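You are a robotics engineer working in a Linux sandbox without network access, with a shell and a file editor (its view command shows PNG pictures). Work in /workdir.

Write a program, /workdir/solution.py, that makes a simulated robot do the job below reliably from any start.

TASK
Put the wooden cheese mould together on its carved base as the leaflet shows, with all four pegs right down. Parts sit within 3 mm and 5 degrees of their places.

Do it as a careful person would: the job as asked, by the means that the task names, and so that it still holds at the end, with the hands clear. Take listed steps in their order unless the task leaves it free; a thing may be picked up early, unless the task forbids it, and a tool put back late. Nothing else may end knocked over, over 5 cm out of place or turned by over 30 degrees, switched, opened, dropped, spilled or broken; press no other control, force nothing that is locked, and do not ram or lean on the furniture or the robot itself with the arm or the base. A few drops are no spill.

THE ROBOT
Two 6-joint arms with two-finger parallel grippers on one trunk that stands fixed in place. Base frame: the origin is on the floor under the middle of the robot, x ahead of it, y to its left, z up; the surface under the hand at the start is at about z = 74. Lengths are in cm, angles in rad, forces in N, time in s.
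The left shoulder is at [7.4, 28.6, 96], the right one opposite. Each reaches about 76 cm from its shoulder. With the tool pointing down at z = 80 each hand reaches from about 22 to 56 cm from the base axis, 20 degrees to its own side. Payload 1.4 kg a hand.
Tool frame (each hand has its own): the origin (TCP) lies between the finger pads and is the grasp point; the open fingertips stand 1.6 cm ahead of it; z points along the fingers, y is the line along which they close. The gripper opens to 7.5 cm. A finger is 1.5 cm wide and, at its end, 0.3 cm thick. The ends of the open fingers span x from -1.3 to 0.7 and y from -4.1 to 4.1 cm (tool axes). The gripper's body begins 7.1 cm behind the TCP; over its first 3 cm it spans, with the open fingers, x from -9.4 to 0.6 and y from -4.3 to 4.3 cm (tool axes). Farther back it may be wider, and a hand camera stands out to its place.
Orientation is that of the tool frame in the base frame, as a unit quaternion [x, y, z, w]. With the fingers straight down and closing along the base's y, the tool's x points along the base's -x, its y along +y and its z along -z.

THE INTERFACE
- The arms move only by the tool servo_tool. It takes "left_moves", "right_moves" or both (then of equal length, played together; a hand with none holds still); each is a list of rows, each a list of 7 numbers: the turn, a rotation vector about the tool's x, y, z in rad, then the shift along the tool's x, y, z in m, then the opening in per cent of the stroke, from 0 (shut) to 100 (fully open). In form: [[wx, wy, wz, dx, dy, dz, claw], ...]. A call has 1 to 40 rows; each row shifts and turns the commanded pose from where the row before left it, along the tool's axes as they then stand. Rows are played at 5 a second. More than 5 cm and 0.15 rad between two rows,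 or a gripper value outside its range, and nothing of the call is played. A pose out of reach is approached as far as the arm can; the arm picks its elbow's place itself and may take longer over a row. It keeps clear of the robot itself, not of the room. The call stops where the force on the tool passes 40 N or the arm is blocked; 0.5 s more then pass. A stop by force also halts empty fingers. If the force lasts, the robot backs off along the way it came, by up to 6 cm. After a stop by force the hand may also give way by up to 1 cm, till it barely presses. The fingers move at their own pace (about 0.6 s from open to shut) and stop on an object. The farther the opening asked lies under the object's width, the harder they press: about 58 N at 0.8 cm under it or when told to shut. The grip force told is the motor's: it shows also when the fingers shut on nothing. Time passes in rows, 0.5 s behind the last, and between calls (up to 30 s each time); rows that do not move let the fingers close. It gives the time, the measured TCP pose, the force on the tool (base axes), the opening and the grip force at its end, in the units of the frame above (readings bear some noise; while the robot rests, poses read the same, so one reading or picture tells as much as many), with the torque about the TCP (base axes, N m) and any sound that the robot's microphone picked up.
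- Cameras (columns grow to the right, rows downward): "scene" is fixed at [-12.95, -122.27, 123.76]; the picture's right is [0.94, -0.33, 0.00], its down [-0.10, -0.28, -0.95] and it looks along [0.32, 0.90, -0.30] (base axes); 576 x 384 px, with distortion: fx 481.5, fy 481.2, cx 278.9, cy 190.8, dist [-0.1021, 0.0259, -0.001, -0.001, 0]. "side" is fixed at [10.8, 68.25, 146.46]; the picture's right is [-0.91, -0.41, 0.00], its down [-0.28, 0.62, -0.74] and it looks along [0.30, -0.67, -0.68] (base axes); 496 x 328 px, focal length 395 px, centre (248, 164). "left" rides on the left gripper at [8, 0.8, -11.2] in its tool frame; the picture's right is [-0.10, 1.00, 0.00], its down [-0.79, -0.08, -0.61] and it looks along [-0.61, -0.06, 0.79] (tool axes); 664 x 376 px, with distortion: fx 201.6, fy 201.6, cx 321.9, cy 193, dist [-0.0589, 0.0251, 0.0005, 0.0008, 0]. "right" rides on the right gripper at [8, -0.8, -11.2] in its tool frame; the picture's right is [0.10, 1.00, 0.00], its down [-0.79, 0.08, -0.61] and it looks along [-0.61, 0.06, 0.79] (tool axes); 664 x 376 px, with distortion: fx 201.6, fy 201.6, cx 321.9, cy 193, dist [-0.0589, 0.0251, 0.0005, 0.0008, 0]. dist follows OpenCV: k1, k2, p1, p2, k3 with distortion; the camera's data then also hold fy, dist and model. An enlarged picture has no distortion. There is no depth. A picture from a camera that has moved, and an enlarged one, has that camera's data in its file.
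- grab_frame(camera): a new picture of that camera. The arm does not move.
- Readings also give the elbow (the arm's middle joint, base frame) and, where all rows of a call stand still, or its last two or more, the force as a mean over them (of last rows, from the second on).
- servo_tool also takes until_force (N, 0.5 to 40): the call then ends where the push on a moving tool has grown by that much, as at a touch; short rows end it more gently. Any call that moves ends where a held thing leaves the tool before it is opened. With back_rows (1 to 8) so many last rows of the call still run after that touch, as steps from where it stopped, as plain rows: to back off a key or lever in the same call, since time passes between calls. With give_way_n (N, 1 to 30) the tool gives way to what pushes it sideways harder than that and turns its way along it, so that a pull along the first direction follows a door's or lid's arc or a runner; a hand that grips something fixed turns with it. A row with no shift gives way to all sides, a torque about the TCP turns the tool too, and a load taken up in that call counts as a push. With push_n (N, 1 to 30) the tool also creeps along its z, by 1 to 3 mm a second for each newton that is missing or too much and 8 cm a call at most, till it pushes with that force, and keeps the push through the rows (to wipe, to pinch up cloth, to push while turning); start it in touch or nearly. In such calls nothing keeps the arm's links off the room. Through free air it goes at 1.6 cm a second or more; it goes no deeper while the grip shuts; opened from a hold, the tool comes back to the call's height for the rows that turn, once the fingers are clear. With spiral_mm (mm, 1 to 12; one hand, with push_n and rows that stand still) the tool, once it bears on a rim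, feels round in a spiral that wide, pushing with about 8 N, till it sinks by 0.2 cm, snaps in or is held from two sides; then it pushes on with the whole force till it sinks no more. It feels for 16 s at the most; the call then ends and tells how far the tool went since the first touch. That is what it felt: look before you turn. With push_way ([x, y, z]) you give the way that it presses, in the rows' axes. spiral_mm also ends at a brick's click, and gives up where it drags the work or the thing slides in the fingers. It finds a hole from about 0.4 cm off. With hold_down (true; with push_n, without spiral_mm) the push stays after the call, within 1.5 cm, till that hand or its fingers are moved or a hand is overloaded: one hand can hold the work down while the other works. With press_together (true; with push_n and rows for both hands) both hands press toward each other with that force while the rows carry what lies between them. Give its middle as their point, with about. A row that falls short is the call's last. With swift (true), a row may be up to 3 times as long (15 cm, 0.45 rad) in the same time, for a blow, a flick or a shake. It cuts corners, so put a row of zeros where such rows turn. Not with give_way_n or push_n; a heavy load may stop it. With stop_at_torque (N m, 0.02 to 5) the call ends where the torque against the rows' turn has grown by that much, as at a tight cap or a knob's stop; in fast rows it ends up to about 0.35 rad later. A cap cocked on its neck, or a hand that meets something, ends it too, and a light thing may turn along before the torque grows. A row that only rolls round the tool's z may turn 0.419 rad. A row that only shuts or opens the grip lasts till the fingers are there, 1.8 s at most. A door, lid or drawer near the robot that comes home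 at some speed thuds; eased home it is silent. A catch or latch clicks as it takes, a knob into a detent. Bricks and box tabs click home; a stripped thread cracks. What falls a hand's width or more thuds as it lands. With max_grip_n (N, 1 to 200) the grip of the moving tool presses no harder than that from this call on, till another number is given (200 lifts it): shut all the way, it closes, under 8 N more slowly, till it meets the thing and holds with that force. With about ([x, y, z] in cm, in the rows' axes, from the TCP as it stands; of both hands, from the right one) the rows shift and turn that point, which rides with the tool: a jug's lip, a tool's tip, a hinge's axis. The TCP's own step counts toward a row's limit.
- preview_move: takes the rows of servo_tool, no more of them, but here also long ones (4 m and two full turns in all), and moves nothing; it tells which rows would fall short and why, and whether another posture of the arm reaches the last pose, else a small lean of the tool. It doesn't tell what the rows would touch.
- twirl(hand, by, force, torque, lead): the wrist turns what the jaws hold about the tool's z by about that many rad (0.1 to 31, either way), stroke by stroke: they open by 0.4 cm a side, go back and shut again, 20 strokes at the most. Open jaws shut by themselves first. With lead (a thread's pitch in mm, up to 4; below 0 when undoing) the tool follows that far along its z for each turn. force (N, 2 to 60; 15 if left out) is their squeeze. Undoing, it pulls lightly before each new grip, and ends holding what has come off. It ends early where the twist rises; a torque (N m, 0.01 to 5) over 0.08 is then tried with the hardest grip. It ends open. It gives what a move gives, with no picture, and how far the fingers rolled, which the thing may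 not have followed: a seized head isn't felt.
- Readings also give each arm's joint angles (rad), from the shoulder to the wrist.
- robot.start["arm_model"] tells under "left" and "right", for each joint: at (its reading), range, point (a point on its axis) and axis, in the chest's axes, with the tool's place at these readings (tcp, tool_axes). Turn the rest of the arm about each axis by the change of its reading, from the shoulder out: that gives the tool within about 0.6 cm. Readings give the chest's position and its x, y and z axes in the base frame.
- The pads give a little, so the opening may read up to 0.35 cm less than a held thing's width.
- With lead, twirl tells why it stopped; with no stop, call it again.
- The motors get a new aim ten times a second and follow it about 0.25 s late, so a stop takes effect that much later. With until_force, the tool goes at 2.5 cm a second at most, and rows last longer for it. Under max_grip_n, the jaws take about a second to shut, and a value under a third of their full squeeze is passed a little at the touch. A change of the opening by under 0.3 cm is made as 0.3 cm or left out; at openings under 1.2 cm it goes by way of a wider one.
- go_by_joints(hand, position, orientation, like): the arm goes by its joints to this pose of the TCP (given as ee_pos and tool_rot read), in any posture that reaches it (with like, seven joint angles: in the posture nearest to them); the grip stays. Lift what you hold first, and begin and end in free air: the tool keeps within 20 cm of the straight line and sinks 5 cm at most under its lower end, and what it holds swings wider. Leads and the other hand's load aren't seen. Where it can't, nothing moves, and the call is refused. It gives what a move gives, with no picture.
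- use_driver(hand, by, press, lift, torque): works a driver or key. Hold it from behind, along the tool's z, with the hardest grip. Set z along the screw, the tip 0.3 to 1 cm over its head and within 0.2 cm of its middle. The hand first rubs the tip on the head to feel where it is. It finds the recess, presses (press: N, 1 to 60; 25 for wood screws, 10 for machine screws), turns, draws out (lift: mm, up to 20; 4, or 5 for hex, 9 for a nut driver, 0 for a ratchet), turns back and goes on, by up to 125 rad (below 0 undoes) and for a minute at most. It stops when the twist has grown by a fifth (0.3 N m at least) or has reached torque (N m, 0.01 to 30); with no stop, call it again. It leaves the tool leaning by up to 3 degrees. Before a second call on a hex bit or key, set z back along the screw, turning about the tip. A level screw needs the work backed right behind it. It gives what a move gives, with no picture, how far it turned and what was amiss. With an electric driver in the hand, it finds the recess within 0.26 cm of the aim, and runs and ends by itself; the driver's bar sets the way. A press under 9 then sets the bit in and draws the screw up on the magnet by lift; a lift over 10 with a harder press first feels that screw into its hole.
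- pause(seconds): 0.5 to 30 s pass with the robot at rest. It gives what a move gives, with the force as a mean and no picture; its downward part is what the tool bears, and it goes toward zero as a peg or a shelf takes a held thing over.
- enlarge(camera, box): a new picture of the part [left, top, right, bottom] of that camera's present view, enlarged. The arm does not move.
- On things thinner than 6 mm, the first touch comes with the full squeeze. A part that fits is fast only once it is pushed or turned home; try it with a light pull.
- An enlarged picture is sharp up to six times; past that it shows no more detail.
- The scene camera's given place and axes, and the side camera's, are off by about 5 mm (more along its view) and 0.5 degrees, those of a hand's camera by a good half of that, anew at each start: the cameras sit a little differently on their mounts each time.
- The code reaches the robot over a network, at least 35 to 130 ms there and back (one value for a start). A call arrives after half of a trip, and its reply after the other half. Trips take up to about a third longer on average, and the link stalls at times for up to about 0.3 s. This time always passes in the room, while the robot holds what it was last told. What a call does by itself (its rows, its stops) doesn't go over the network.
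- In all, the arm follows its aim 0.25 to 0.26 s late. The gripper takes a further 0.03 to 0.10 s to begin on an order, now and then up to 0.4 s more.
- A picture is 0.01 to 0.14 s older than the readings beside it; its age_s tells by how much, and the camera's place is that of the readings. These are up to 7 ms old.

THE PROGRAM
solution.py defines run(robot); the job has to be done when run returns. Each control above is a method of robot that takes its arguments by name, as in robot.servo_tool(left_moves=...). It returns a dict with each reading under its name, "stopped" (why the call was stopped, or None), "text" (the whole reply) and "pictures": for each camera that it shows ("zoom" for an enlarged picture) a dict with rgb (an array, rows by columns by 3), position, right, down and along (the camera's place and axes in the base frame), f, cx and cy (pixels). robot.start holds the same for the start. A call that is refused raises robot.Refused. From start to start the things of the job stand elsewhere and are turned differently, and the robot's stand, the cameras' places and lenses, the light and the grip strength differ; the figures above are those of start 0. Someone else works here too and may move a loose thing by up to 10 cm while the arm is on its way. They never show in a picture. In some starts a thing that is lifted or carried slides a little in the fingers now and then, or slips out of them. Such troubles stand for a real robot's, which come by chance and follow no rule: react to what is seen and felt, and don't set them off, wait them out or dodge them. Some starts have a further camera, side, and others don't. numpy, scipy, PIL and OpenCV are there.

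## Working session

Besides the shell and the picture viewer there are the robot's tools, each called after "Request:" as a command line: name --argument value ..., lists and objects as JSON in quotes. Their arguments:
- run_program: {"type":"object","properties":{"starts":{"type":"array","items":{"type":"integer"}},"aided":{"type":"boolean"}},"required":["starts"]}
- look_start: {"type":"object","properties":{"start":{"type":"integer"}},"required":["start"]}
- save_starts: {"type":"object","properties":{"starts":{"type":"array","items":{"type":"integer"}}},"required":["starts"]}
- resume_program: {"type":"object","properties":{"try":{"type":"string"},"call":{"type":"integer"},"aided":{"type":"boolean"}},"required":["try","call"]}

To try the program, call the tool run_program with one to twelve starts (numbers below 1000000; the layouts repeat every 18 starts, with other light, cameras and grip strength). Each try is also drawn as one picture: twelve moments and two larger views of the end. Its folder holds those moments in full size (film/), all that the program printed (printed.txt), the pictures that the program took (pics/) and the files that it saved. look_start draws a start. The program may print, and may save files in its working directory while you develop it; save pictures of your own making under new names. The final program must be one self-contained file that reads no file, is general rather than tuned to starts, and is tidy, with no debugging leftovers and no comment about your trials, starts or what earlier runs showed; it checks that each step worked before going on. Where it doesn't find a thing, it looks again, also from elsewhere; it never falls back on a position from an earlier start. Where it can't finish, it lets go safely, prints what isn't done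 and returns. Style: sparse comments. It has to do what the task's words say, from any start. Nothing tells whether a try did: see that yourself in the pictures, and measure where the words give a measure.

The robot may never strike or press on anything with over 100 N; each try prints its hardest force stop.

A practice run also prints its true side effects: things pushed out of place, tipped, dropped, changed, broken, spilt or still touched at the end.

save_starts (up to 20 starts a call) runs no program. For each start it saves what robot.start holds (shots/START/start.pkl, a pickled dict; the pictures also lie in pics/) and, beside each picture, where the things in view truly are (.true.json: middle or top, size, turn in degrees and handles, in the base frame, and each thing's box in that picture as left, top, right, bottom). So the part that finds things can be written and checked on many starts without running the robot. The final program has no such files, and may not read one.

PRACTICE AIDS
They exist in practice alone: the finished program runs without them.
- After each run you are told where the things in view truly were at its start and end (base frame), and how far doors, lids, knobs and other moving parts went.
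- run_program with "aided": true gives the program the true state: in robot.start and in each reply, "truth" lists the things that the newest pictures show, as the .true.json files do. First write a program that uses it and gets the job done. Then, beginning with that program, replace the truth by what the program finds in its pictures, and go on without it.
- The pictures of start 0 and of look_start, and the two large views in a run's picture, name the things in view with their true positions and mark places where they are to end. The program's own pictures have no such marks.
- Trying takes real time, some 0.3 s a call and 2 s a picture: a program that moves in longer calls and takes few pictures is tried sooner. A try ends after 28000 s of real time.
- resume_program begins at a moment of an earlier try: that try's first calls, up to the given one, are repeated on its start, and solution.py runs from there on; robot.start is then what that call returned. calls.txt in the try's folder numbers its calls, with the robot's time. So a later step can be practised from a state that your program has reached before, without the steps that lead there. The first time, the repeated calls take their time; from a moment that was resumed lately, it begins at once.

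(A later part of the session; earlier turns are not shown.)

View /workdir/runs/048_start67/film.png

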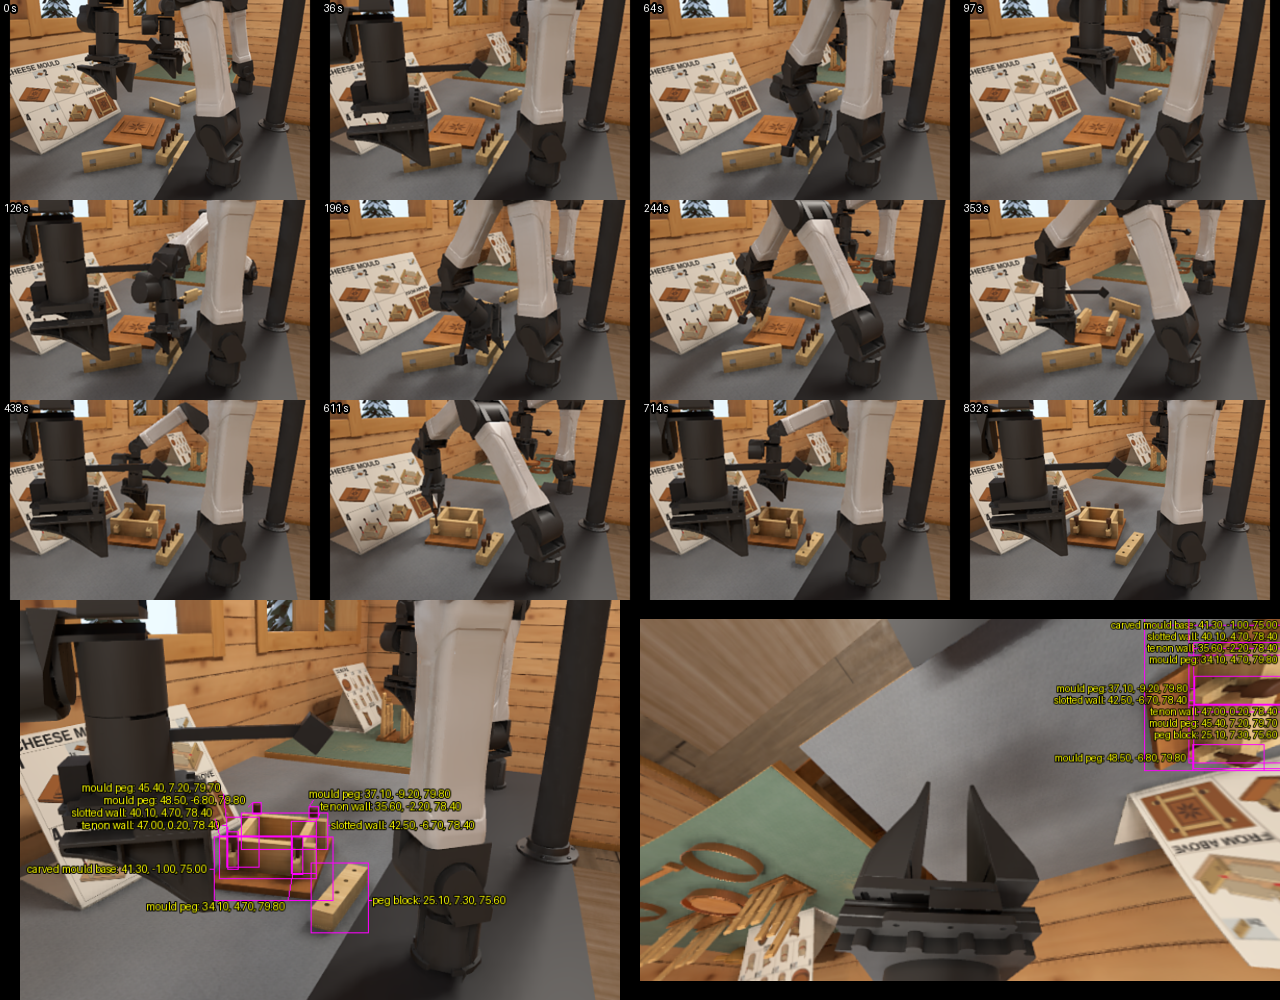

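```bash
cd /workdir && cat src/f_find.py src/g_plan.py
```

```text
# ---------------------------------------------------------------- finding things

ON_SIDE = shift(0, WALL_H / 2, THICK / 2) @ turn(x=np.pi / 2)
RESTS = {BASE: [np.eye(4)], BLOCK: [np.eye(4)], TENON: [np.eye(4), ON_SIDE], SLOTTED: [np.eye(4), ON_SIDE],
         PEG: [shift(-3.5, 0, 0.29) @ turn(y=84 * DEG)]}
# For the left hand: x, y, z, heading and tilt.
LOOKOUTS = [(41, 22, 100.5, 0, 7), (26, 22, 100.5, 0, 2), (38, 34, 99.5, -70, 0), (36, 6, 99, 0, 8), (36, 42, 100.5, 20, 5),
            (47, 12, 96, -20, 12), (27, 12, 97, -40, -4)]


def shades(view):
    return np.dstack([tint(view.soft), np.log(view.soft.mean(2) + 12)])


def table_shade(view, C):
    uv = view.project(apply(inv(C), box(np.arange(28, 62, 2), np.arange(-50, 51, 2), (TABLE_Z,))))
    return np.median(sample(shades(view), uv[view.inside(uv)][None])[0], axis=0)


def colours(view, C, grey, hiders):
    """Each pixel's colour; BLACK where the hiders are."""
    shade = shades(view) - grey
    colour = np.linalg.norm(shade[:, :, None, :2] - TINT[:BLACK], axis=3).argmin(2)
    colour[(colour == PALE) & (shade[..., 2] < -0.55)] = GREY
    colour[(colour < ORANGE) & (shade[..., 2] > -0.9) & (shade[..., 0] > np.maximum(0.13, 1.25 * shade[..., 1]))] = BROWN
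    w, h = view.size // 4
    rays = view.rays(box(range(w), range(h), (0,))[:, :2] * 4 + 1.5)
    hidden = cast(rays, hiders, seen_from(C, hiders), 0.3)[1].reshape(w, h).T >= 0
    return np.where(cv2.resize(hidden.astype(np.uint8), colour.shape[::-1]), BLACK, colour)


def patches(colour, kinds, least=3):
    return cv2.morphologyEx(np.isin(colour, kinds).astype(np.uint8), cv2.MORPH_OPEN, np.ones((least, least), np.uint8))


@functools.lru_cache(None)
def probes(shape):
    """Points spread over a shape's edges."""
    ends = np.vstack([s.pts[s.edges[:, :2]] for s in shape.solids])
    pts = np.vstack([ends[:, 0] + t * (ends[:, 1] - ends[:, 0]) for t in np.linspace(0, 1, 9)])
    chosen = [pts[0]]
    for _ in range(40):
        chosen.append(pts[np.linalg.norm(pts[:, None] - chosen, axis=2).min(1).argmax()])
    return np.array(chosen)


def candidates(view, C, colour, spots, thing, rest):
    """Poses over the spots in which a thing that rests so would fill a patch of its colour, and their misfit."""
    shape = thing.shape
    mask = patches(colour, (PALE, BROWN) if shape is BLOCK else shape.colour, 1 if shape is PEG else 3)
    inward = cv2.distanceTransform(mask, cv2.DIST_L2, 3) - cv2.distanceTransform(1 - mask, cv2.DIST_L2, 3)
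    hidden = patches(colour, (BLACK, PALE, BROWN) if shape is BASE else BLACK)

    def depths(pts):
        X = apply(inv(C), pts)
        uv = view.project(X)
        return sample(inward, uv) * X[..., 2] / view.f, (sample(hidden, uv) > 0) | ~view.inside(uv)

    pts = apply(rest, probes(shape))
    depth, unseen = depths(spots[:, None] + pts.mean(0))
    spots = spots[(depth[:, 0] > -0.5) | unseen[:, 0] & (shape is BASE)]
    if not len(spots):
        return
    yaws = yaw_of(thing.T) + np.arange(-90, 270 if shape is PEG else 90, 7.5) * DEG
    misfit = []
    for yaw in yaws:
        depth, unseen = depths(spots[:, None] + apply(turn(z=yaw), pts))
        outside = np.where(unseen, 0.35, np.clip(-depth, 0, 1.5)).mean(1)
        rim = np.sort(np.where(unseen, 1.0, np.clip(depth, 0, 2)), axis=1)[:, :len(pts) // 2].mean(1)
        misfit.append(outside + 0.4 * rim)
    misfit, best = np.min(misfit, axis=0), np.argmin(misfit, axis=0)
    for _ in range(6 if shape is PEG else 3):
        k = misfit.argmin()
        if misfit[k] < (0.5 if shape is BASE else 0.3):
            yield misfit[k], flat(*spots[k], yaws[best[k]]) @ rest
        misfit[np.linalg.norm(spots - spots[k], axis=1) < 7] = 9


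class Finder(Bench):
    @contextlib.contextmanager
    def supposing(self, family, T):
        """Tries a lost family at T; it stays there if it is taken off the lost list meanwhile."""
        poses, move = [t.T for t in family], T @ inv(family[0].T)
        for t in family:
            t.T = move @ t.T
        self.things += family
        yield family[0]
        if family in self.lost:
            del self.things[-len(family):]
            for t, before in zip(family, poses):
                t.T = before

    def offers(self, arm, view, grey, spots):
        """Misfit, lost family and pose for the patches over these spots."""
        hiders = gripper_items(inv(arm.mount), arm.gap) + [Item(t.shape, t.T) for t in self.things if t is not self.base]
        colour = colours(view, arm.camera, grey, hiders)
        if self.base in self.things:
            spots = spots + BASE_H * UP * (distance(spots[:, None] + UP, [self.base]) < 0)[:, None]
        for family in {f[0].shape: f for f in self.lost}.values():
            free = np.ones(len(spots), bool)
            for t in self.things:
                if not t.on and t is not self.base and t is not arm.held and PEG not in (t.shape, family[0].shape):
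                    free &= np.linalg.norm(spots[:, :2] - t.middle[:2], axis=1) > (10 if t.shape is family[0].shape else 4.5)
            for rest in RESTS[family[0].shape] if free.any() else ():
                for misfit, T in candidates(view, arm.camera, colour, spots[free], family[0], rest):
                    yield misfit, family, T

    def identify(self, arm, grey, pts):
        """Zooms in on these points, and tells whether a lost thing was found there."""
        view, near = arm.picture(around(pts, 3.5)), np.arange(-4, 4.1, 0.5)
        fits = []
        for _, family, T in list(self.offers(arm, view, grey, box(pts[:, 0].mean() + near, pts[:, 1].mean() + near, (TABLE_Z,)))):
            with self.supposing(family, T) as root:
                fits.append((self.match(arm, view, next(self.guesses(arm, view, root, 2)), root, 3)[0], family, T))
        share, family, T = max(fits, key=lambda f: f[0], default=(0, None, None))
        if share > 0.65:
            with self.supposing(family, T) as root:
                if self.sees(arm, view, root, 0.5) and self.look(arm, view, root, 3, 0.8):
                    self.lost.remove(family)
                    return True
        return False

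    def sees(self, arm, view, thing, share=0.8):
        """Whether so much of the thing is in the view and not behind the robot's stand."""
        X, stand = apply(inv(arm.camera) @ thing.T, probes(thing.shape)), [Item(STAND, np.eye(4))]
        free = cast(X / X[:, 2:], stand, seen_from(arm.camera, stand))[0] > X[:, 2]
        return thing in self.things and (free & view.inside(view.project(X))).mean() > share

    def try_holes(self, arm, family, root, seats):
        """Looks whether a lost peg stands in one of these holes."""
        view, peg = self.close_up(arm, root, 4), family[0]
        for seat in seats:
            if family in self.lost and self.vacant(root, seat):
                peg.on, peg.seat = root, seat
                with self.supposing(family, root.T @ seat @ shift(z=1)):
                    if self.look(arm, view, root, 2) and peg.share > 0.75:
                        self.lost.remove(family)
                    else:
                        peg.on = None

    def search(self, arm):
        """Goes through the patches of wood in the hand's view, the likeliest first."""
        view, tried, misses = arm.picture(), [], 0
        grey = table_shade(view, arm.camera)
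        if self.sees(arm, view, self.base):
            self.look(arm, self.close_up(arm, self.base, 4), self.base, 4, 0.75)
        spots = box(np.arange(14, 70), np.arange(-60, 61), (TABLE_Z,))
        spots = spots[np.linalg.norm(spots[:, :2] - arm.camera[:2, 3], axis=1) < 36]
        while self.lost and misses < 3:
            offers = [(misfit - 0.25 * (family[0] is self.base), apply(T, family[0].shape.pts))
                      for misfit, family, T in self.offers(arm, view, grey, spots)]
            offers = [(misfit, pts) for misfit, pts in offers
                      if all(np.linalg.norm(apply(arm.T, p) - pts.mean(0)) > 5 for p in tried)]
            if not offers:
                break
            pts = min(offers, key=lambda offer: offer[0])[1]
            tried.append(apply(inv(arm.T), pts.mean(0)))
            misses += not self.identify(arm, grey, pts)
        for root, seats in ((self.block, BLOCK_SEATS), (self.base, SEATS[PEG])):
            for family in [f for f in self.lost if f[0].shape is PEG and self.sees(arm, view, root)]:
                self.try_holes(arm, family, root, seats)

    def survey(self):
        """Finds anew everything that is not in a hand."""
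        held = [arm.held for arm in self.arms if arm.held]
        self.lost += [self.family(t) for t in self.things if not t.on and t not in held]
        self.things = held
        for (x, y, z, heading, tilt), arm in itertools.product(LOOKOUTS, self.arms):
            if not self.lost and all(arm.calibrated for arm in self.arms):
                break
            with contextlib.suppress(Trouble):
                self.go(arm, flat(x, y * arm.side, z, heading * arm.side * DEG) @ DOWN @ turn(y=-tilt * DEG))
            if not arm.calibrated and not arm.held:
                self.calibrate(arm)
            self.search(arm)
        if self.lost:
            raise Trouble('not found: ' + ', '.join(family[0].name for family in self.lost))
        if self.area is None:
            pts = np.vstack([t.pts for t in self.things])
            self.area = np.maximum(pts.min(0), (22, -45, 0)), np.minimum(pts.max(0), (56, 45, 99))


# ---------------------------------------------------------------- planning

def holds(places, tilts):
    """Tool poses in a part's frame, and the risk in each."""
    ways = [(p, tilt) for p in places for tilt in tilts]
    return (np.array([shift(*p) @ DOWN @ turn(y=-tilt * DEG) @ shift(z=-0.7) for p, tilt in ways]),
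            np.array([0.05 * p[0] ** 2 + 2 * (p[2] - places[0][2]) + ((tilt - 5) / 25) ** 2 for p, tilt in ways]))


def spins(n):
    return np.array([turn(z=2 * np.pi * k / n) for k in range(n)])


TILTS = range(-20, 36, 5)
WALL_HOLDS = holds([(x, 0, z) for x in (-3, -1.5, 0, 1.5, 3) for z in (4.3, 5.1)], TILTS)
HOLDS = {TENON: WALL_HOLDS, SLOTTED: WALL_HOLDS, PEG: holds([(0, 0, 6.35)], TILTS),
         BASE: holds([(x, s * 7.07, DECK + 0.75) for x in (-3.6, 0, 3.6) for s in (-1, 1)], range(-5, 36, 5))}
SPINS = {TENON: spins(2), SLOTTED: spins(2), PEG: spins(24), BASE: spins(2)}
OPENING = {TENON: 3.2, SLOTTED: 3.2, PEG: 2.9, BASE: 2.0}
GRIPPED = {TENON: 1.55, SLOTTED: 1.55, PEG: 1.58, BASE: 0.68}
# A standing wall may be taken askew: it rights itself between the closing fingers.
SKEWS = np.array([0, -12, 12, -24, 24]) * DEG
# A lying wall is taken by its edges, a lying peg by its head; these holds are in level frames under the part.
FLAT_HOLDS = {TENON: (EDGE_HOLDS := holds([(3, 0, 1), (1.5, 0, 1)], range(-15, 26, 5))), SLOTTED: EDGE_HOLDS,
              PEG: holds([(0, 0, 1.1)], range(-25, 36, 5))}
LEVELS = {shape: inv(RESTS[shape][-1]) @ shift(2.75 * (shape is PEG)) @ spins(2) for shape in FLAT_HOLDS}
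WALL_FLIPS = shift(z=WALL_H / 2) @ np.vstack([spins(2), spins(2) @ turn(x=np.pi)]) @ shift(z=-WALL_H / 2)
TAKING_OVER = holds([(-3.5, 0, 4.5)], [20])[0][0]

# A wall's seat has its y pointing outward, a peg's its x.
SEATS = {TENON: [S @ shift(0, SEAT, DECK) for S in spins(2)],
         SLOTTED: [S @ flat(5.8, 0, DECK, -np.pi / 2) for S in spins(2)],
         PEG: [S @ shift(HOLE_X, u * SEAT, DECK + WALL_H - PEG_SHAFT) for S in spins(2) for u in (-1, 1)]}
APPROACH = {TENON: [shift(), shift(z=2.5), shift(0, -2.8, 2.5)], SLOTTED: [shift(), shift(0, 4.8, 1), shift(0, 5.3, 3)],
            PEG: [shift(z=0.5), shift(z=4.5), shift(GAUGE_X - HOLE_X, 0, 7)]}
HOPELESS = 40.0


def shortfall(room, enough, least):
    return 5 * (np.maximum(enough - room, 0) / (enough - least)) ** 2 + HOPELESS * (room < least)


def reach_risk(side, tools):
    return shortfall(leeway(side, tools).min(0), 4.0, 0.8)


def crowd_risk(tools, gap, things):
    near = [t for t in things if np.linalg.norm(tools[..., :2, 3] - t.T[:2, 3], axis=-1).min() < 28]
    return shortfall(clearance(tools, gap, near).min(0), 1.0, 0.2) if near else 0.0


def stand_risk(tools, gap):
    return shortfall(clearance(tools, gap, ROBOT).min(0), 3.2, 0.0) if tools[..., 0, 3].min() < 35 else 0.0


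def tool_risk(arm, tools, gap, things=()):
    """The risk in leading a tool through poses (step, ...); those near a grasp that has failed are shunned."""
    risk = reach_risk(arm.side, tools) + stand_risk(tools, gap) + crowd_risk(tools, gap, things)
    for T in arm.failures:
        D = inv(T) @ tools[0]
        risk = risk + 8 * np.exp(-(D[..., :3, 3] ** 2).sum(-1) / 16 - (4 - np.trace(D, axis1=-2, axis2=-1)) / 0.07)
    return risk


def opening(part):
    """How wide the fingers come at a part."""
    if part.on or part.shape in (PEG, BASE):
        return OPENING[part.shape]
    return 7.5 if part.lying else 4.6


def tilt_of(grip):
    """The tool's tilt when a thing held so is upright."""
    return np.arctan2(-grip[..., 0, 2], -grip[..., 2, 2])


@functools.lru_cache(None)
def seat_ways(shape, k):
    """Tool poses (step, spin, hold) in the base's frame for filling a seat, and their risk amid the other parts."""
    seat = SEATS[shape][k]
    tools = (seat @ np.array(APPROACH[shape]))[:, None, None] @ SPINS[shape][:, None] @ HOLDS[shape][0]
    stages = list(SEATS)[:list(SEATS).index(shape) + 1]
    others = [Thing(kind, T) for kind in stages for T in SEATS[kind] if T is not seat]
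    risk = crowd_risk(tools, OPENING[shape], others) + HOLDS[shape][1]
    if shape is PEG:
        outward = np.sign(seat[0, 3]) * ((tools[1] @ shift(8, 0, -11.2))[..., 0, 3] - seat[0, 3])
        risk = risk + np.interp(outward, (-3, 0), (2.5, 0)) + (np.minimum(TILTS, 0) / 8) ** 2
    return tools, risk


def put_risk(arm, base, shape, k, things=()):
    tools, risk = seat_ways(shape, k)
    return risk + tool_risk(arm, base @ tools, OPENING[shape], things)


def pick_ways(arm, part, things):
    """Poses, in the part's frame, in which the fingers may meet it; the holds; and the risk (way, hold) in each."""
    if part.lying:
        ways, (grips, risk) = LEVELS[part.shape], FLAT_HOLDS[part.shape]
        if part.shape is PEG:
            risk = np.abs(tilt_of(np.linalg.inv(ways[:, None] @ grips))) * 3 - 2.5
    else:
        skews = SKEWS[:1] if part.shape in (PEG, BASE) else SKEWS
        ways = np.array([shift(z=5) @ turn(x=a) @ shift(z=-5) @ S for a in skews for S in SPINS[part.shape]])
        grips, risk = HOLDS[part.shape][0], np.repeat(6 * np.abs(skews), len(SPINS[part.shape]))[:, None]
    tools = (part.T @ np.array([ways, ways @ shift(z=3)]))[:, :, None] @ grips
    return ways, grips, risk + tool_risk(arm, tools, opening(part), [t for t in things if t is not part])


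def sweep(arm, base, things, tilt):
    """Tool poses that swing a peg, held across the fingers, upright against a face of the mould, and its grip after."""
    start = tilt_of(arm.grip)
    way = np.sign(start)
    faces = [base.T @ seat @ flat(x, u * THICK / 2, WALL_H, u * way * np.pi / 2)
             for shape, u in ((TENON, 1), (TENON, -1), (SLOTTED, 1)) for seat in SEATS[shape] for x in (-2.5, 0, 2.5)]
    steps = []
    for out, up, s in [(2, 1, 0), (2, -2, 0)] + [(0.2 - 0.2 * s, 0.6 * s - 2, s) for s in np.linspace(0, 1, 5)] + [(1.2, -1.4, 1)]:
        hold = holds([(0, 0, 6.25)], [(start + s * (tilt - start)) / DEG])[0][0]
        steps.append(shift(way * out, 0, up) @ turn(y=(1 - s) * (start - tilt) / 2) @ hold)
    tools = np.array(faces) @ np.array(steps)[:, None]
    return tools[:, np.argmin(tool_risk(arm, tools, arm.gap, [t for t in things if t is not arm.held]))], inv(hold)


def matchings(risk):
    """The least total risk of giving each part (row) a seat (column), and that choice of seats."""
    rows = range(len(risk))
    return min((sum(risk[i][k] for i, k in zip(rows, order)), order) for order in itertools.permutations(range(len(risk[0])), len(risk)))


def vantage(base):
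    """The side and tool pose for a slanting view across the tenon walls, which shows heights apart from shifts."""
    ways = list(itertools.product((0, 180), range(-45, 46, 15), (8, 16, 24), (25, 29)))
    sight = shift(8, 0, -11.2) @ turn(y=-22 * DEG)
    tools = np.array([base.T @ flat(0, 0, 5, (90 + half + off) * DEG) @ DOWN @ turn(y=-tilt * DEG) @ turn(y=-22 * DEG)
                      @ shift(z=-reach) @ inv(sight) for half, off, tilt, reach in ways])
    plain = np.array([(off / 25) ** 2 + ((tilt - 24) / 12) ** 2 + reach / 10 for _, off, tilt, reach in ways])
    risk = np.array([plain + reach_risk(side, tools[None]) + stand_risk(tools[None], 7.5) for side in (1, -1)])
    side, k = np.unravel_index(risk.argmin(), risk.shape)
    return (1, -1)[side], tools[k]


def footprint(thing):
    (x0, y0, _), (x1, y1, _) = thing.shape.pts.min(0), thing.shape.pts.max(0)
    t = np.linspace(0, 1, 13)
    xs, ys = x0 + t * (x1 - x0), y0 + t * (y1 - y0)
    return apply(thing.T, np.vstack([box(xs, (y0, y1), (1,)), box((x0, x1), ys, (1,))]))


def resting_places(arm, things, area):
    """Poses on the table in which a hand may leave what it holds, with their risk; the safest first."""
    shape = arm.held.shape
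    rest = min([np.eye(4), *RESTS[shape]], key=lambda T: (T @ inv(arm.grip))[2, 2])
    spots = box(range(27, 52, 3), range(-39, 40, 3), np.arange(0, 360, 20) * DEG)
    poses = np.array([flat(x, y, TABLE_Z, yaw) for x, y, yaw in spots]) @ rest
    pts = probes(shape) @ poses[:, :3, :3].swapaxes(1, 2) + poses[:, None, :3, 3]
    risk = tool_risk(arm, np.array([poses, shift(z=4) @ poses]) @ inv(arm.grip), arm.gap + 2, things)
    inside = np.minimum(pts - area[0], area[1] - pts)[..., :2].min((1, 2))
    risk += shortfall(distance(pts, things), 6, 2.5) + shortfall(inside, 1.5, -1.5) + 0.06 * np.abs(spots[:, 1])
    return [(risk[k], poses[k]) for k in np.argsort(risk)]


def better_place(arms, things, base):
    """Where to draw the base so that the arms reach every seat: (its poses on the way, arm, hold), or None to leave it."""
    loose = [t for t in things if t is not base]
    picks = {(arm, t): pick_ways(arm, t, things)[2].min(None if t.lying else 0) for arm in arms for t in loose if t.shape in SEATS}

    def job_risk(T):
        total = 0.0
        for shape, seats in SEATS.items():
            puts = {arm: [put_risk(arm, T, shape, k).min(0) for k in range(len(seats))] for arm in arms}
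            total += matchings([[min((picks[arm, t] + puts[arm][k]).min() for arm in arms) for k in range(len(seats))]
                                for t in loose if t.shape is shape])[0]
        return total

    def route(move, haste):
        """Poses on the way; with haste the turn comes before the shift."""
        return [moved(base.T, np.r_[move[:2] * s ** haste, 0, 0, 0, move[2] * (1 - (1 - s) ** haste)]) for s in np.arange(1, 9) / 8]

    rims = np.vstack([footprint(t) for t in loose if not t.on])
    grabs = {arm: pick_ways(arm, base, things)[2] + HOLDS[BASE][1] for arm in arms}
    best, choice = job_risk(base.T) - 6, None
    moves = box(np.arange(-15, 2, 1.5), np.arange(-12, 13, 2), np.arange(-72, 73, 12) * DEG)
    efforts = 0.3 * np.hypot(moves[:, 0], moves[:, 1]) + 3 * np.abs(moves[:, 2])
    for effort, move in zip(np.sort(efforts), moves[np.argsort(efforts)]):
        if effort + 4 > best:
            break
        room, path = max(((distance(rims, [Thing(BASE, T) for T in path]), path) for path in (route(move, 1), route(move, 2.5))),
                         key=lambda way: way[0])
        if room < 0.5 or apply(path[-1], BASE.pts)[:, 0].min() < max(rims[:, 0].min(), 23):
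            continue
        risk = effort + 2 * max(2.5 - room, 0) + job_risk(path[-1])
        if risk < best:
            tools = np.array(path[1::2])[:, None, None] @ SPINS[BASE][:, None] @ HOLDS[BASE][0]
            crowd = crowd_risk(tools, OPENING[BASE], loose) + stand_risk(tools, OPENING[BASE])
            for arm, grab in grabs.items():
                both = risk + 0.5 * (grab + crowd + reach_risk(arm.side, tools))
                if both.min() < best:
                    spin, hold = np.unravel_index(both.argmin(), both.shape)
                    best, choice = both.min(), (path, arm, SPINS[BASE][spin] @ HOLDS[BASE][0][hold])
    return choice
```

```bash
cd /workdir && cat src/c_fit.py; cat exp/devlog.py exp/e12.py; cat lg.sh
```

```text
# ---------------------------------------------------------------- fitting shapes to pictures

class View:
    """An undistorted picture with its camera."""

    def __init__(self, pic):
        R = np.array([pic['right'], pic['down'], pic['along']], float).T
        u, _, vt = np.linalg.svd(R)
        self.C = pose(u @ vt, pic['position'])
        self.f, self.c = float(pic['f']), np.array([pic['cx'], pic['cy']], float)
        rgb = np.ascontiguousarray(pic['rgb'][..., :3])
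        self.size = np.array(rgb.shape[1::-1])
        self.K = np.array([[self.f, 0, self.c[0]], [0, pic.get('fy', self.f), self.c[1]], [0, 0, 1]])
        self.dist = np.array(pic.get('dist', np.zeros(5)), float)
        if self.dist.any():
            ideal = np.array([[self.f, 0, self.c[0]], [0, self.f, self.c[1]], [0, 0, 1]])
            maps = cv2.initUndistortRectifyMap(self.K, self.dist, None, ideal, tuple(map(int, self.size)), cv2.CV_32FC1)
            rgb = cv2.remap(rgb, *maps, cv2.INTER_LINEAR, borderMode=cv2.BORDER_REPLICATE)
        self.rgb = rgb
        self.soft = cv2.GaussianBlur(rgb.astype(np.float32), (0, 0), 0.8)

    def project(self, X):
        return X[..., :2] / np.maximum(X[..., 2:], 0.5) * self.f + self.c

    def rays(self, uv):
        return np.concatenate([(uv - self.c) / self.f, np.ones(uv.shape[:-1] + (1,))], axis=-1)

    def inside(self, uv, margin=0):
        return ((uv > margin) & (uv < self.size - 1 - margin)).all(axis=-1)


def sample(image, uv):
    return cv2.remap(image, uv.astype(np.float32), None, cv2.INTER_LINEAR, borderMode=cv2.BORDER_REPLICATE)


class Item:
    """A shape in a fit. Its pose is in the world, or in the camera if it rides along.
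    slack (shift, turn; in its own axes, about pivot) is how far the fit may move it."""

    def __init__(self, shape, T, slack=0.0, rides=False, used=True, pivot=(0, 0, 0)):
        self.shape, self.T, self.rides, self.used = shape, T.copy(), rides, used
        self.slack = np.maximum(np.ones(6) * slack, 1e-4)
        self.pivot = shift(*pivot)
        self.seen = self.found = 0

    @property
    def share(self):
        return self.found / max(self.seen, 1)


def seen_from(C, items):
    return [item.T if item.rides else inv(C) @ item.T for item in items]


def tint(rgb):
    v = np.log(rgb + 6.0)
    return np.stack([v[..., 0] - v[..., 1], v[..., 1] - v[..., 2]], axis=-1)


def cast(rays, items, poses, grow=0.0):
    """Depth, item number and face normal of what each ray from the camera meets first."""
    depth, who, normal = np.full(len(rays), 1e3), np.full(len(rays), -1), np.zeros((len(rays), 3))
    unit = rays / np.linalg.norm(rays, axis=1, keepdims=True)
    for k, (item, T) in enumerate(zip(items, poses)):
        for solid in item.shape.solids:
            pts = apply(T, solid.pts)
            mid = pts.mean(0)
            reach = np.linalg.norm(pts - mid, axis=1).max() + 2 * grow
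            near = np.flatnonzero(mid @ mid - np.maximum(unit @ mid, 0) ** 2 < reach ** 2)
            if not len(near):
                continue
            n = solid.planes[:, :3] @ T[:3, :3].T
            slope = rays[near] @ n.T
            slope[np.abs(slope) < 1e-9] = 1e-9
            t = (n @ T[:3, 3] - solid.planes[:, 3] + grow) / slope
            entries = np.where(slope < 0, t, -1e9)
            enter, leave = entries.max(1), np.where(slope > 0, t, 1e9).min(1)
            hit = (enter < leave) & (enter > 0.5) & (enter < depth[near])
            i = near[hit]
            depth[i], who[i], normal[i] = enter[hit], k, n[entries.argmax(1)[hit]]
    return depth, who, normal


EDGE, MARK, LINE = range(3)


def segments(shape, eye):
    """The shape's segments that can show from eye (in its frame), and their kinds."""
    segs, kinds = [], []
    for solid in shape.solids:
        height = solid.planes[:, :3] @ eye + solid.planes[:, 3]
        a, b = solid.edges[:, 2], solid.edges[:, 3]
        sharp = (solid.planes[a, :3] * solid.planes[b, :3]).sum(1) < 0.55
        crease = sharp & (np.minimum(height[a], height[b]) > 0.12 * np.linalg.norm(eye - solid.pts.mean(0)))
        segs.append(solid.pts[solid.edges[(height[a] * height[b] < 0) | crease, :2]])
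        kinds += [EDGE] * len(segs[-1])
    for flat_segs, kind in ((shape.marks, MARK), (shape.lines, LINE)):
        segs.append(flat_segs[flat_segs[:, 0, 2] < eye[2] - 1])
        kinds += [kind] * len(segs[-1])
    return np.vstack(segs), np.array(kinds)


def outline(view, items, poses, pitch=6.0):
    """Points along the visible edges: place in their item, item, pixel, normal, kind, step in tint, weight."""
    parts = []
    for k, (item, T) in enumerate(zip(items, poses)):
        if not item.used:
            continue
        segs, kinds = segments(item.shape, inv(T)[:3, 3])
        ends = apply(T, segs)
        span = np.diff(view.project(ends), axis=1)[:, 0]
        length = np.linalg.norm(span, axis=1)
        count = np.where((ends[..., 2].min(1) > 1) & (length > 0.5), np.minimum(np.ceil(length / pitch), 150), 0).astype(int)
        i = np.repeat(np.arange(len(segs)), count)
        t = (np.arange(len(i)) - np.repeat(np.cumsum(count) - count, count) + 0.5) / count[i]
        X = segs[i, 0] + t[:, None] * (segs[i, 1] - segs[i, 0])
        n = span[i, ::-1] * (1, -1) / length[i, None]
        parts.append((X, np.full(len(i), k), apply(T, X), n, kinds[i], np.minimum(length[i] / count[i] / pitch, 1)))
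    X, own, Xc, n, kind, weight = map(np.concatenate, zip(*parts))
    uv = view.project(Xc)
    keep = view.inside(uv, 4)
    X, own, Xc, n, kind, weight, uv = (v[keep] for v in (X, own, Xc, n, kind, weight, uv))
    rays = view.rays(np.vstack([uv, uv - 1.5 * n, uv + 1.5 * n]))
    depth, who, normal = (v.reshape(3, len(uv), *v.shape[1:]) for v in cast(rays, items, poses))
    colour = np.array([item.shape.colour for item in items] + [GREY])[who]
    gap = ((rays.reshape(3, -1, 3)[2] * depth[2, :, None] - rays.reshape(3, -1, 3)[1] * depth[1, :, None]) * normal[1]).sum(1)
    smooth = ((normal[1] * normal[2]).sum(1) > 0.88) & (np.abs(gap) < 0.2) & (colour[1] == colour[2])
    keep = (depth[0] > Xc[:, 2] - 0.12) & ((who[1] == own) | (who[2] == own)) & ((kind != EDGE) | ~smooth)
    gripper = [k for k, item in enumerate(items) if item.shape.colour == BLACK]
    if gripper:
        hidden = cast(rays[:len(uv)], [items[k] for k in gripper], [poses[k] for k in gripper], 0.15)[0] < Xc[:, 2]
        keep &= ~hidden | np.isin(own, gripper)
    step = TINT[colour[2]] - TINT[colour[1]]
    dark = SHADE[colour[2]] - SHADE[colour[1]]
    return tuple(v[keep] for v in (X, own, uv, n, kind, step, dark, weight))


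def suits(rise, change, kind, step, dark):
    """How well (0 to 1) steps in brightness and tint suit each point of an outline."""
    size = np.linalg.norm(step, axis=1)[:, None]
    match = (change[..., 0] * step[:, :1] + change[..., 1] * step[:, 1:]) / np.maximum(size, 0.1) ** 2
    suit = np.where(size > 0.1, np.clip((match - 0.12) / 0.35, 0, 1), np.clip(5 * np.abs(rise) - 0.1, 0, 0.5))
    suit = np.maximum(suit, np.clip((-rise * dark[:, None] - 0.06) / 0.3, 0, 0.8) * ((match > -0.6) | (np.abs(dark) > 0.5)[:, None]))
    return np.where((kind == MARK)[:, None], np.clip((-rise - 0.03) / 0.12, 0, 1), suit)


def scan(view, items, poses, chosen, moves, reach):
    """How well the chosen items' edges lie within reach (pixels) of the picture's after each move (camera frame)."""
    X, own, _, n, kind, step, dark, weight = outline(view, items, poses, 9.0)
    keep = np.isin(own, chosen) & (kind != LINE)
    if keep.sum() < 6:
        return np.zeros(len(moves))
    X, own, n, kind, step, dark, weight = (v[keep] for v in (X, own, n, kind, step, dark, weight))
    Xc = np.einsum('nij,nj->ni', np.array(poses)[own], np.c_[X, np.ones(len(X))])
    uv = view.project((Xc @ moves[:, :3].reshape(-1, 4).T).reshape(len(X), -1, 3).astype(np.float32))
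    shade = cv2.GaussianBlur(np.dstack([np.log(view.soft.mean(2) + 12), tint(view.soft)]), (0, 0), reach / 2.5)
    change = sample(shade, uv + reach * n[:, None]) - sample(shade, uv - reach * n[:, None])
    suit = np.where(view.inside(uv), suits(0.7 * change[..., 0], 0.6 * change[..., 1:], kind, step, dark), 0.3)
    return weight @ suit / weight.sum()


def grid(*ranges):
    """Small moves (shift, turn) on a grid; each range is (axis, extent, step)."""
    axes = [np.zeros(1)] * 6
    for axis, extent, step in ranges:
        axes[axis] = np.arange(-(n := round(extent / step)), n + 1) * step
    v = np.stack(np.meshgrid(*axes), -1).reshape(-1, 6)
    moves = np.tile(np.eye(4), (len(v), 1, 1))
    moves[:, :3, :3], moves[:, :3, 3] = Rot.from_rotvec(v[:, 3:]).as_matrix(), v[:, :3]
    return moves


def edge_candidates(view, uv, n, kind, step, dark, window):
    """Offsets along each normal at which the picture has an edge, and how well each suits (0 to 1)."""
    s = np.arange(-window - 4, window + 5)
    line = uv[:, None] + s[None, :, None] * n[:, None]
    along = n[:, None, ::-1] * (1, -1)
    rgb = sum(sample(view.soft, line + k * along) for k in (-1.5, 0, 1.5)) / 3
    lum = np.log(rgb.mean(2) + 12)
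    slope = np.linalg.norm(rgb[:, 4:-2] - rgb[:, 2:-4], axis=2)
    trough = (lum[:, :-6] + lum[:, 6:]) / 2 - lum[:, 3:-3]
    peaks = np.where((kind == LINE)[:, None], trough, slope)
    a, b, c = peaks[:, :-2], peaks[:, 1:-1], peaks[:, 2:]
    offset = s[4:-4] + np.clip(0.5 * (a - c) / np.minimum(a - 2 * b + c, -1e-6), -0.5, 0.5)
    hue = tint(rgb)
    suit = suits(lum[:, 6:-2] - lum[:, 2:-6], hue[:, 7:-1] - hue[:, 1:-7], kind, step, dark)
    thin = np.minimum(lum[:, 1:-7], lum[:, 7:-1]) - lum[:, 4:-4]
    suit = np.where((kind == LINE)[:, None], np.clip((thin - 0.02) / 0.08, 0, 1), suit)
    strongest = cv2.dilate(b.astype(np.float32), np.ones((1, 7), np.uint8))
    suit = suit * ((b > a) & (b >= c)) * (b / np.maximum(strongest, 1e-6)) ** 2 * view.inside(line[:, 4:-4], 1)
    best = np.argsort(-suit, axis=1)[:, :6]
    return np.take_along_axis(offset, best, 1), np.take_along_axis(suit, best, 1)


def twist(v):
    return pose(rotm(v[3:]), v[:3])


def fit(view, C, items, slack, pivot, windows=(24, 12, 6, 4)):
    """Moves the camera C (by about slack, in the axes of the pose pivot) and the items till their edges
    lie on the picture's. Gives the camera's pose."""
    sigma = np.concatenate([np.maximum(np.ones(6) * slack, 1e-4)] + [item.slack for item in items])
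    x = np.zeros(len(sigma))
    rides = np.array([item.rides for item in items])
    eye = inv(C) @ pivot

    def frames():
        world = eye @ twist(x[:6])
        own = [(np.eye(4) if item.rides else world @ inv(pivot)) @ item.T @ item.pivot @ twist(x[6 * k + 6:6 * k + 12])
               for k, item in enumerate(items)]
        return world, own, [F @ inv(item.pivot) for F, item in zip(own, items)]

    own, weight, good = np.zeros(0, int), np.zeros(0), np.zeros(0)
    for window in windows:
        X, own, uv, n, kind, step, dark, weight = outline(view, items, frames()[2])
        good = np.zeros(len(X))
        if len(X) < 8:
            break
        offset, suit = edge_candidates(view, uv, n, kind, step, dark, window)
        goal = (uv * n).sum(1)[:, None] + offset
        for width in np.geomspace(window / 2.5, max(window / 8, 0.8), 6):
            world, pivots, poses = frames()
            P = np.array(poses)[own]
            Xc = np.einsum('nij,nj->ni', P[:, :3, :3], X) + P[:, :3, 3]
            miss = goal - (view.project(Xc) * n).sum(1)[:, None]
            w = suit * np.exp(-0.5 * (miss / width) ** 2)
            total = w.sum(1)
            r = (w * miss).sum(1) / (total + 1e-9)
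            w = weight * total / (total + 0.15) * np.maximum(suit.max(1), 0.2) / (2.0 * width) ** 2
            grad = np.c_[n, -(n * Xc[:, :2]).sum(1) / Xc[:, 2]] * view.f / Xc[:, 2:]
            J = np.zeros((len(X), len(x)))
            for k, (F, rows) in enumerate([(world, ~rides[own])] + [(F, own == k) for k, F in enumerate(pivots)]):
                lever = np.cross(Xc[rows] - F[:3, 3], grad[rows])
                J[rows, 6 * k:6 * k + 6] = np.c_[grad[rows] @ F[:3, :3], lever @ F[:3, :3]]
            H = (J.T * w) @ J + np.diag(sigma ** -2.0)
            x += np.linalg.solve(H, J.T @ (w * r) - x / sigma ** 2)
            good = (suit * (np.abs(miss) < 1.6)).max(1) > 0.15
        weight = weight * np.where((kind == EDGE) & ~step.any(1), 0.3, 1)
    for k, item in enumerate(items):
        item.T = item.T @ item.pivot @ twist(x[6 * k + 6:6 * k + 12]) @ inv(item.pivot)
        item.seen, item.found = weight[own == k].sum(), (weight * good)[own == k].sum()
    return pivot @ inv(eye @ twist(x[:6]))


def gripper_items(T, gap, rides=True):
    """A gripper with its tool at T, as something that hides what is behind it."""
    parts = [(FINGERS[s], T @ shift(y=s * gap / 2)) for s in (-1, 1)] + [(PALM, T)]
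    return [Item(*part, rides=rides, used=False) for part in parts]
import pickle,time,builtins,traceback,copy,base64
np.set_printoptions(precision=2,suppress=True,linewidth=200,floatmode='fixed')
LOG=open('log.txt','w')
class S: ident=0;n=0;calls=0;t=0;pic=0;truth=None;last=None;call0=0
def log(*a): print(f'[{S.calls} {S.t:.0f}s]',*a,file=LOG,flush=True)
def six(T): return np.r_[T[:3,3],rotv(T)/DEG]
def six_flat(T):
    y=yaw_of(T);return np.r_[T[:3,3],rotv(turn(z=-y)@T)[:2]/DEG,y/DEG]
def draw(view,C,items):
    im=view.rgb.copy()
    X,own,uv,n,kind,step,dark,w=outline(view,items,seen_from(C,items))
    if len(X)<1: return im
    off,suit=edge_candidates(view,uv,n,kind,step,dark,4)
    good=(suit*(np.abs(off)<1.6)).max(1)>0.15
    for p,g in zip(uv,good): cv2.circle(im,tuple(np.round(p*8).astype(int)),7,(0,255,0) if g else (255,0,255),-1,cv2.LINE_AA,3)
    return im
class Spy:
    def __init__(s,robot): s._r=robot;s.start=robot.start;s.Refused=robot.Refused
    def __getattr__(s,k):
        f=getattr(s._r,k)
        def g(**kw):
            r=f(**kw);S.calls+=1;S.t=r.get('t',S.t);S.reply=r
            if r.get('truth'): S.truth=r['truth'];S.all.update({(t['name'],tuple(t['centre'])):t for t in r['truth']})
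            odd=[l for l in r.get('text','').splitlines() if not l.startswith(('t:','left_','right_','chest','truth')) and 'joints allow' not in l and k not in ('enlarge','grab_frame')]
            if odd: log('TEXT',k,' | '.join(odd)[:420])
            return r
        return g
def wrapm(cls,name,after=None,before=None):
    if not hasattr(cls,name): return
    f=getattr(cls,name)
    def g(self,*a,**k):
        if before: before(self,*a,**k)
        r=f(self,*a,**k)
        if after: after(self,r,*a,**k)
        return r
    setattr(cls,name,g)
def dump(job):
    al=sum(job.lost,job.things);ix={t:i for i,t in enumerate(al)}
    return dict(things=[(t.name,t.T,ix.get(t.on),t.seat,t.mends) for t in al],lost=[[ix[t] for t in f] for f in job.lost],n=len(job.things),calls=S.calls,area=job.area,
        arms=[{**{k:copy.deepcopy(v) for k,v in vars(a).items() if k not in ('robot','lens','held')},'held':ix.get(a.held)} for a in job.arms])
def restore(job,st):
    sh={v:k for k,v in NAMES.items()}
    al=[Thing(sh[n],T,None,seat) for n,T,on,seat,m in st['things']]
    for t,(n,T,on,seat,m) in zip(al,st['things']): t.on=None if on is None else al[on];t.mends=m
    job.area=st.get('area');job.things=al[:st['n']];job.lost=[[al[i] for i in f] for f in st['lost']]
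    job.base,job.block=[next(t for t in al if t.shape is s) for s in (BASE,BLOCK)]
    for a,d in zip(job.arms,st['arms']):
        a.failures=[];vars(a).update(d);a.held=None if d['held'] is None else al[d['held']]
STATES=open('states.pkl','wb')
def keep(job,tag): pickle.dump((tag,dump(job)),STATES);STATES.flush()
def before_look(self,arm,view,anchor,*a,**k):
    S.ident=0;S.last=None;keep(self,('look',arm.name,self.things.index(anchor),a,'play' in k))
def after_match(self,r,arm,view,C,anchor,*a):
    if S.ident: log('      try',anchor.name,'lying' if anchor.T[2,2]<.5 else '','%.2f'%r[0],six_flat(anchor.T)[[0,1,5]])
    if S.last is None or r[0]>S.last[0]: S.last=(*r,view)
wrapm(Bench,'match',after_match)
def true_rel(anchor):
    tr=[t for t in S.truth or [] if t['name'] in SH]
    b=[t for t in tr if SH[t['name']] is anchor.shape]
    if not b: return []
    B=tpose(min(b,key=lambda t:np.linalg.norm(t['centre'][:2]-anchor.T[:2,3])))
    if abs(wrap(yaw_of(B)-yaw_of(anchor.T)))>1.57: B=B@turn(z=np.pi)
    return [(SH[t['name']],apply(inv(B),t['centre']),t['tilt']) for t in tr]
def after_look(self,r,arm,view,anchor,*a,**k):
    share,C,items,view=S.last;S.pic+=1
    im=draw(view,C,items);cv2.putText(im,f'call {S.calls}',(5,370),0,.5,(255,255,0))
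    cv2.imwrite(f'fit{S.calls:03d}.jpg',im[...,::-1],[1,88])
    e=arm.error
    log('look',arm.name,anchor.name,'%.2f'%share,six_flat(anchor.T)[[0,1,5]],'err',e[2:3],e[3:5]/DEG,'f',int(view.f),'' if r else 'FAILED','ASKEW' if 'play' in k else '')
    tr=true_rel(anchor)
    for t in self.things:
        if t is arm.held or (t.on is anchor and anchor.shape is BASE):
            T=inv(anchor.T)@t.T;mid=apply(T,(0,0,t.shape.pts[:,2].max()/2))
            c=[p for s,p,_ in tr if s is t.shape]
            d=min(c,key=lambda p:np.linalg.norm(p-mid))-mid if c else ''
            log('      ','HELD' if t is arm.held else '    ',t.name[:5],'%.2f'%t.share,six_flat(T),'true-est',d,*(('grip',six(inv(arm.grip))[:3]) if t is arm.held else ()))
wrapm(Bench,'look',after_look,before_look)
wrapm(Bench,'calibrate',lambda self,r,arm:log('cal',arm.name,arm.mount[:3,3]))
def bs(self,*a,**k): S.n=S.calls
def af(self,r,goal,point=(0,0,0),*a,**k):
    if S.calls>S.n: m=offset(self.T@shift(*point),goal@shift(*point));log('   settle',r,S.calls-S.n,m[:3],m[3:]/DEG)
wrapm(Arm,'settle',af,bs)
def asl(self,r,*g,**k): m=offset(self.T,g[-1]);log('   slide miss',m[:3],m[3:]/DEG,'F',S.reply[self.name+'_force'])
wrapm(Arm,'slide',asl)
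def bsk(self,*d): S.T0=self.T
wrapm(Arm,'sink',lambda self,r,d:log('   sink %.2f'%d,offset(S.T0,self.T)[:3],'F',S.reply[self.name+'_force']),bsk)
wrapm(Arm,'press',lambda self,r,g,f:log('   press',f,'moved',offset(S.T0@self.grip,self.load)[:3],'F',S.reply[self.name+'_force']),bsk)
wrapm(Arm,'set_claw',lambda self,r,w,**k:log('   claw',w,self.gap))
def bmove(self,part,seat,risk,arm,way,hold,spin,tilt):
    keep(self,('move',));log('MOVE',part.name,part.T[:2,3],'seat',seat[:2,3],'risk %.1f'%risk,arm.name,'skew %.0f'%(np.arccos(min(way[2,2],1))/DEG),'hold',hold[:3,3],'tilt %.0f'%(np.arcsin(hold[0,2])/DEG),'yaw %.0f'%(yaw_of(self.base.T@seat@spin)/DEG))
wrapm(Job,'move',None,bmove)
wrapm(Job,'draw_base',None,lambda self,path,arm,hold:log('DRAW',offset(self.base.T,path[-1]),arm.name,six(hold)))
for _n in ('put_tenon','put_slotted','put_peg','push_home','let_go','gauge','drive','right_tenon','inspect','survey','search','back_off','caught','set_down','relay','hand_over','upend'):
    wrapm(Job,_n,None,lambda self,*a,_n=_n,**k:(keep(self,(_n,)),log('>>',_n)))
def tpose(t):
    return flat(t['centre'][0],t['centre'][1],t['foot_top_z'][0],(t['yaw']+(90 if t['name']=='slotted wall' else 0))*DEG)
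SH={'carved mould base':BASE,'tenon wall':TENON,'slotted wall':SLOTTED,'mould peg':PEG,'peg block':BLOCK}
def bid(self,arm,grey,pts): S.ident=1;log('identify',pts.mean(0));keep(self,('identify',arm.name,grey,pts))
def aid(self,r,*a): S.ident=0
wrapm(Job,'identify',aid,bid)
def asur(self,r):
    tr=[t for t in S.all.values() if t['name'] in SH]
    for t in self.things:
        c=[u for u in tr if SH[u['name']] is t.shape]
        if not t.on and c:
            u=min(c,key=lambda u:np.linalg.norm(u['centre']-t.middle));log('FOUND',t.name,t.middle,'true-est',u['centre']-t.middle,'yaw %.0f'%(wrap(yaw_of(tpose(u))-yaw_of(t.T),np.pi)/DEG))
    S.all={}
wrapm(Job,'survey',asur)
wrapm(Job,'mend',None,lambda self,p:(keep(self,('mend',)),log('MEND',p.name,p.seat[:2,3],'%.2f'%self.fault(p)),S.notes.append('mend '+p.name[:5])))
wrapm(Job,'inspect',lambda self,r:log('faults',[t.name[0]+'%.1f'%self.fault(t) for t in self.things if t.on is self.base]))
_ti=Trouble.__init__
def ti(self,*a): _ti(self,*a);log('TROUBLE',*a)
Trouble.__init__=ti
S.all={};S.notes=[]
wrapm(Job,'lift',None,lambda self,arm,part,way,hold,risk:part.lying and log('LIFT',arm.name,part.name,part.middle,six_flat(part.T@way@hold),'risk %.1f'%risk))
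def fresh_start(robot):
    pics={};tr={}
    for c in ('scene','left','right'):
        r=robot.grab_frame(camera=c);pics.update(r['pictures'])
        for t in r.get('truth') or []: tr[(t['name'],tuple(t['centre']))]=t
    st=dict(robot.pause(seconds=0.5));st['pictures']=pics;st['truth']=list(tr.values())
    robot.start=st
def verdict(job):
    tr={}
    for c in ('scene','left','right'):
        for t in job.arms[0].robot.grab_frame(camera=c).get('truth') or []: tr[(t['name'],tuple(t['centre']))]=t
    S.truth=list(tr.values());o=[]
    for s,p,tilt in true_rel(job.base):
        if s in SEATS: o.append('%s%.2f'%(NAMES[s][0],min(np.linalg.norm(apply(T,(0,0,s.pts[:,2].max()/2))-p) for T in SEATS[s])))
    return ' '.join(sorted(o))
PLAYS=open('plays.pkl','wb')
_play=Arm.play
def play(self,qs,**o):
    q0,c0,st=self.q.copy(),joints(self.side,self.command)[0],self.stick.copy()
    fr=[f.name for f in traceback.extract_stack()[-9:-1] if f.name!='g']
    try: _play(self,qs,**o)
    finally: pickle.dump((S.calls,self.name,fr,q0,c0,np.array(qs),self.q.copy(),st,S.reply[self.name+'_force'],self.held and self.held.name),PLAYS);PLAYS.flush()
Arm.play=play
def resumed(robot,blob):
    spy=Spy(robot);fresh_start(spy);job=Job(spy);restore(job,pickle.loads(base64.b64decode(blob)));return job
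class Enough(Exception): pass
def until(job,name,n=1):
    left=[n]
    def a(self,r,*a,**k):
        left[0]-=1
        if not left[0]: raise Enough
    wrapm(Job,name,a)
    try: print(job.work())
    except Enough: print('enough')
    job.clear();print(S.notes,S.calls,verdict(job))
def run(robot):
    job=Job(Spy(robot))
    undone=job.work()
    job.clear()
    print(undone,S.notes,S.calls,verdict(job))
#!/bin/bash
# lg.sh run from to [grep -v pattern]
awk -v a=$2 -v b=$3 '{n=substr($1,2)+0; if(n>=a&&n<=b) print}' runs/$1/log.txt | grep -v "${4:-zzzz}" | sed -E 's/^\[([0-9]+) [0-9]+s\]/\1/; s/ +/ /g; s/\[ /[/g; s/true-est/d/; s/-0\.00/0/g; s/0\.00/0/g' | cut -c1-${W:-135}
```

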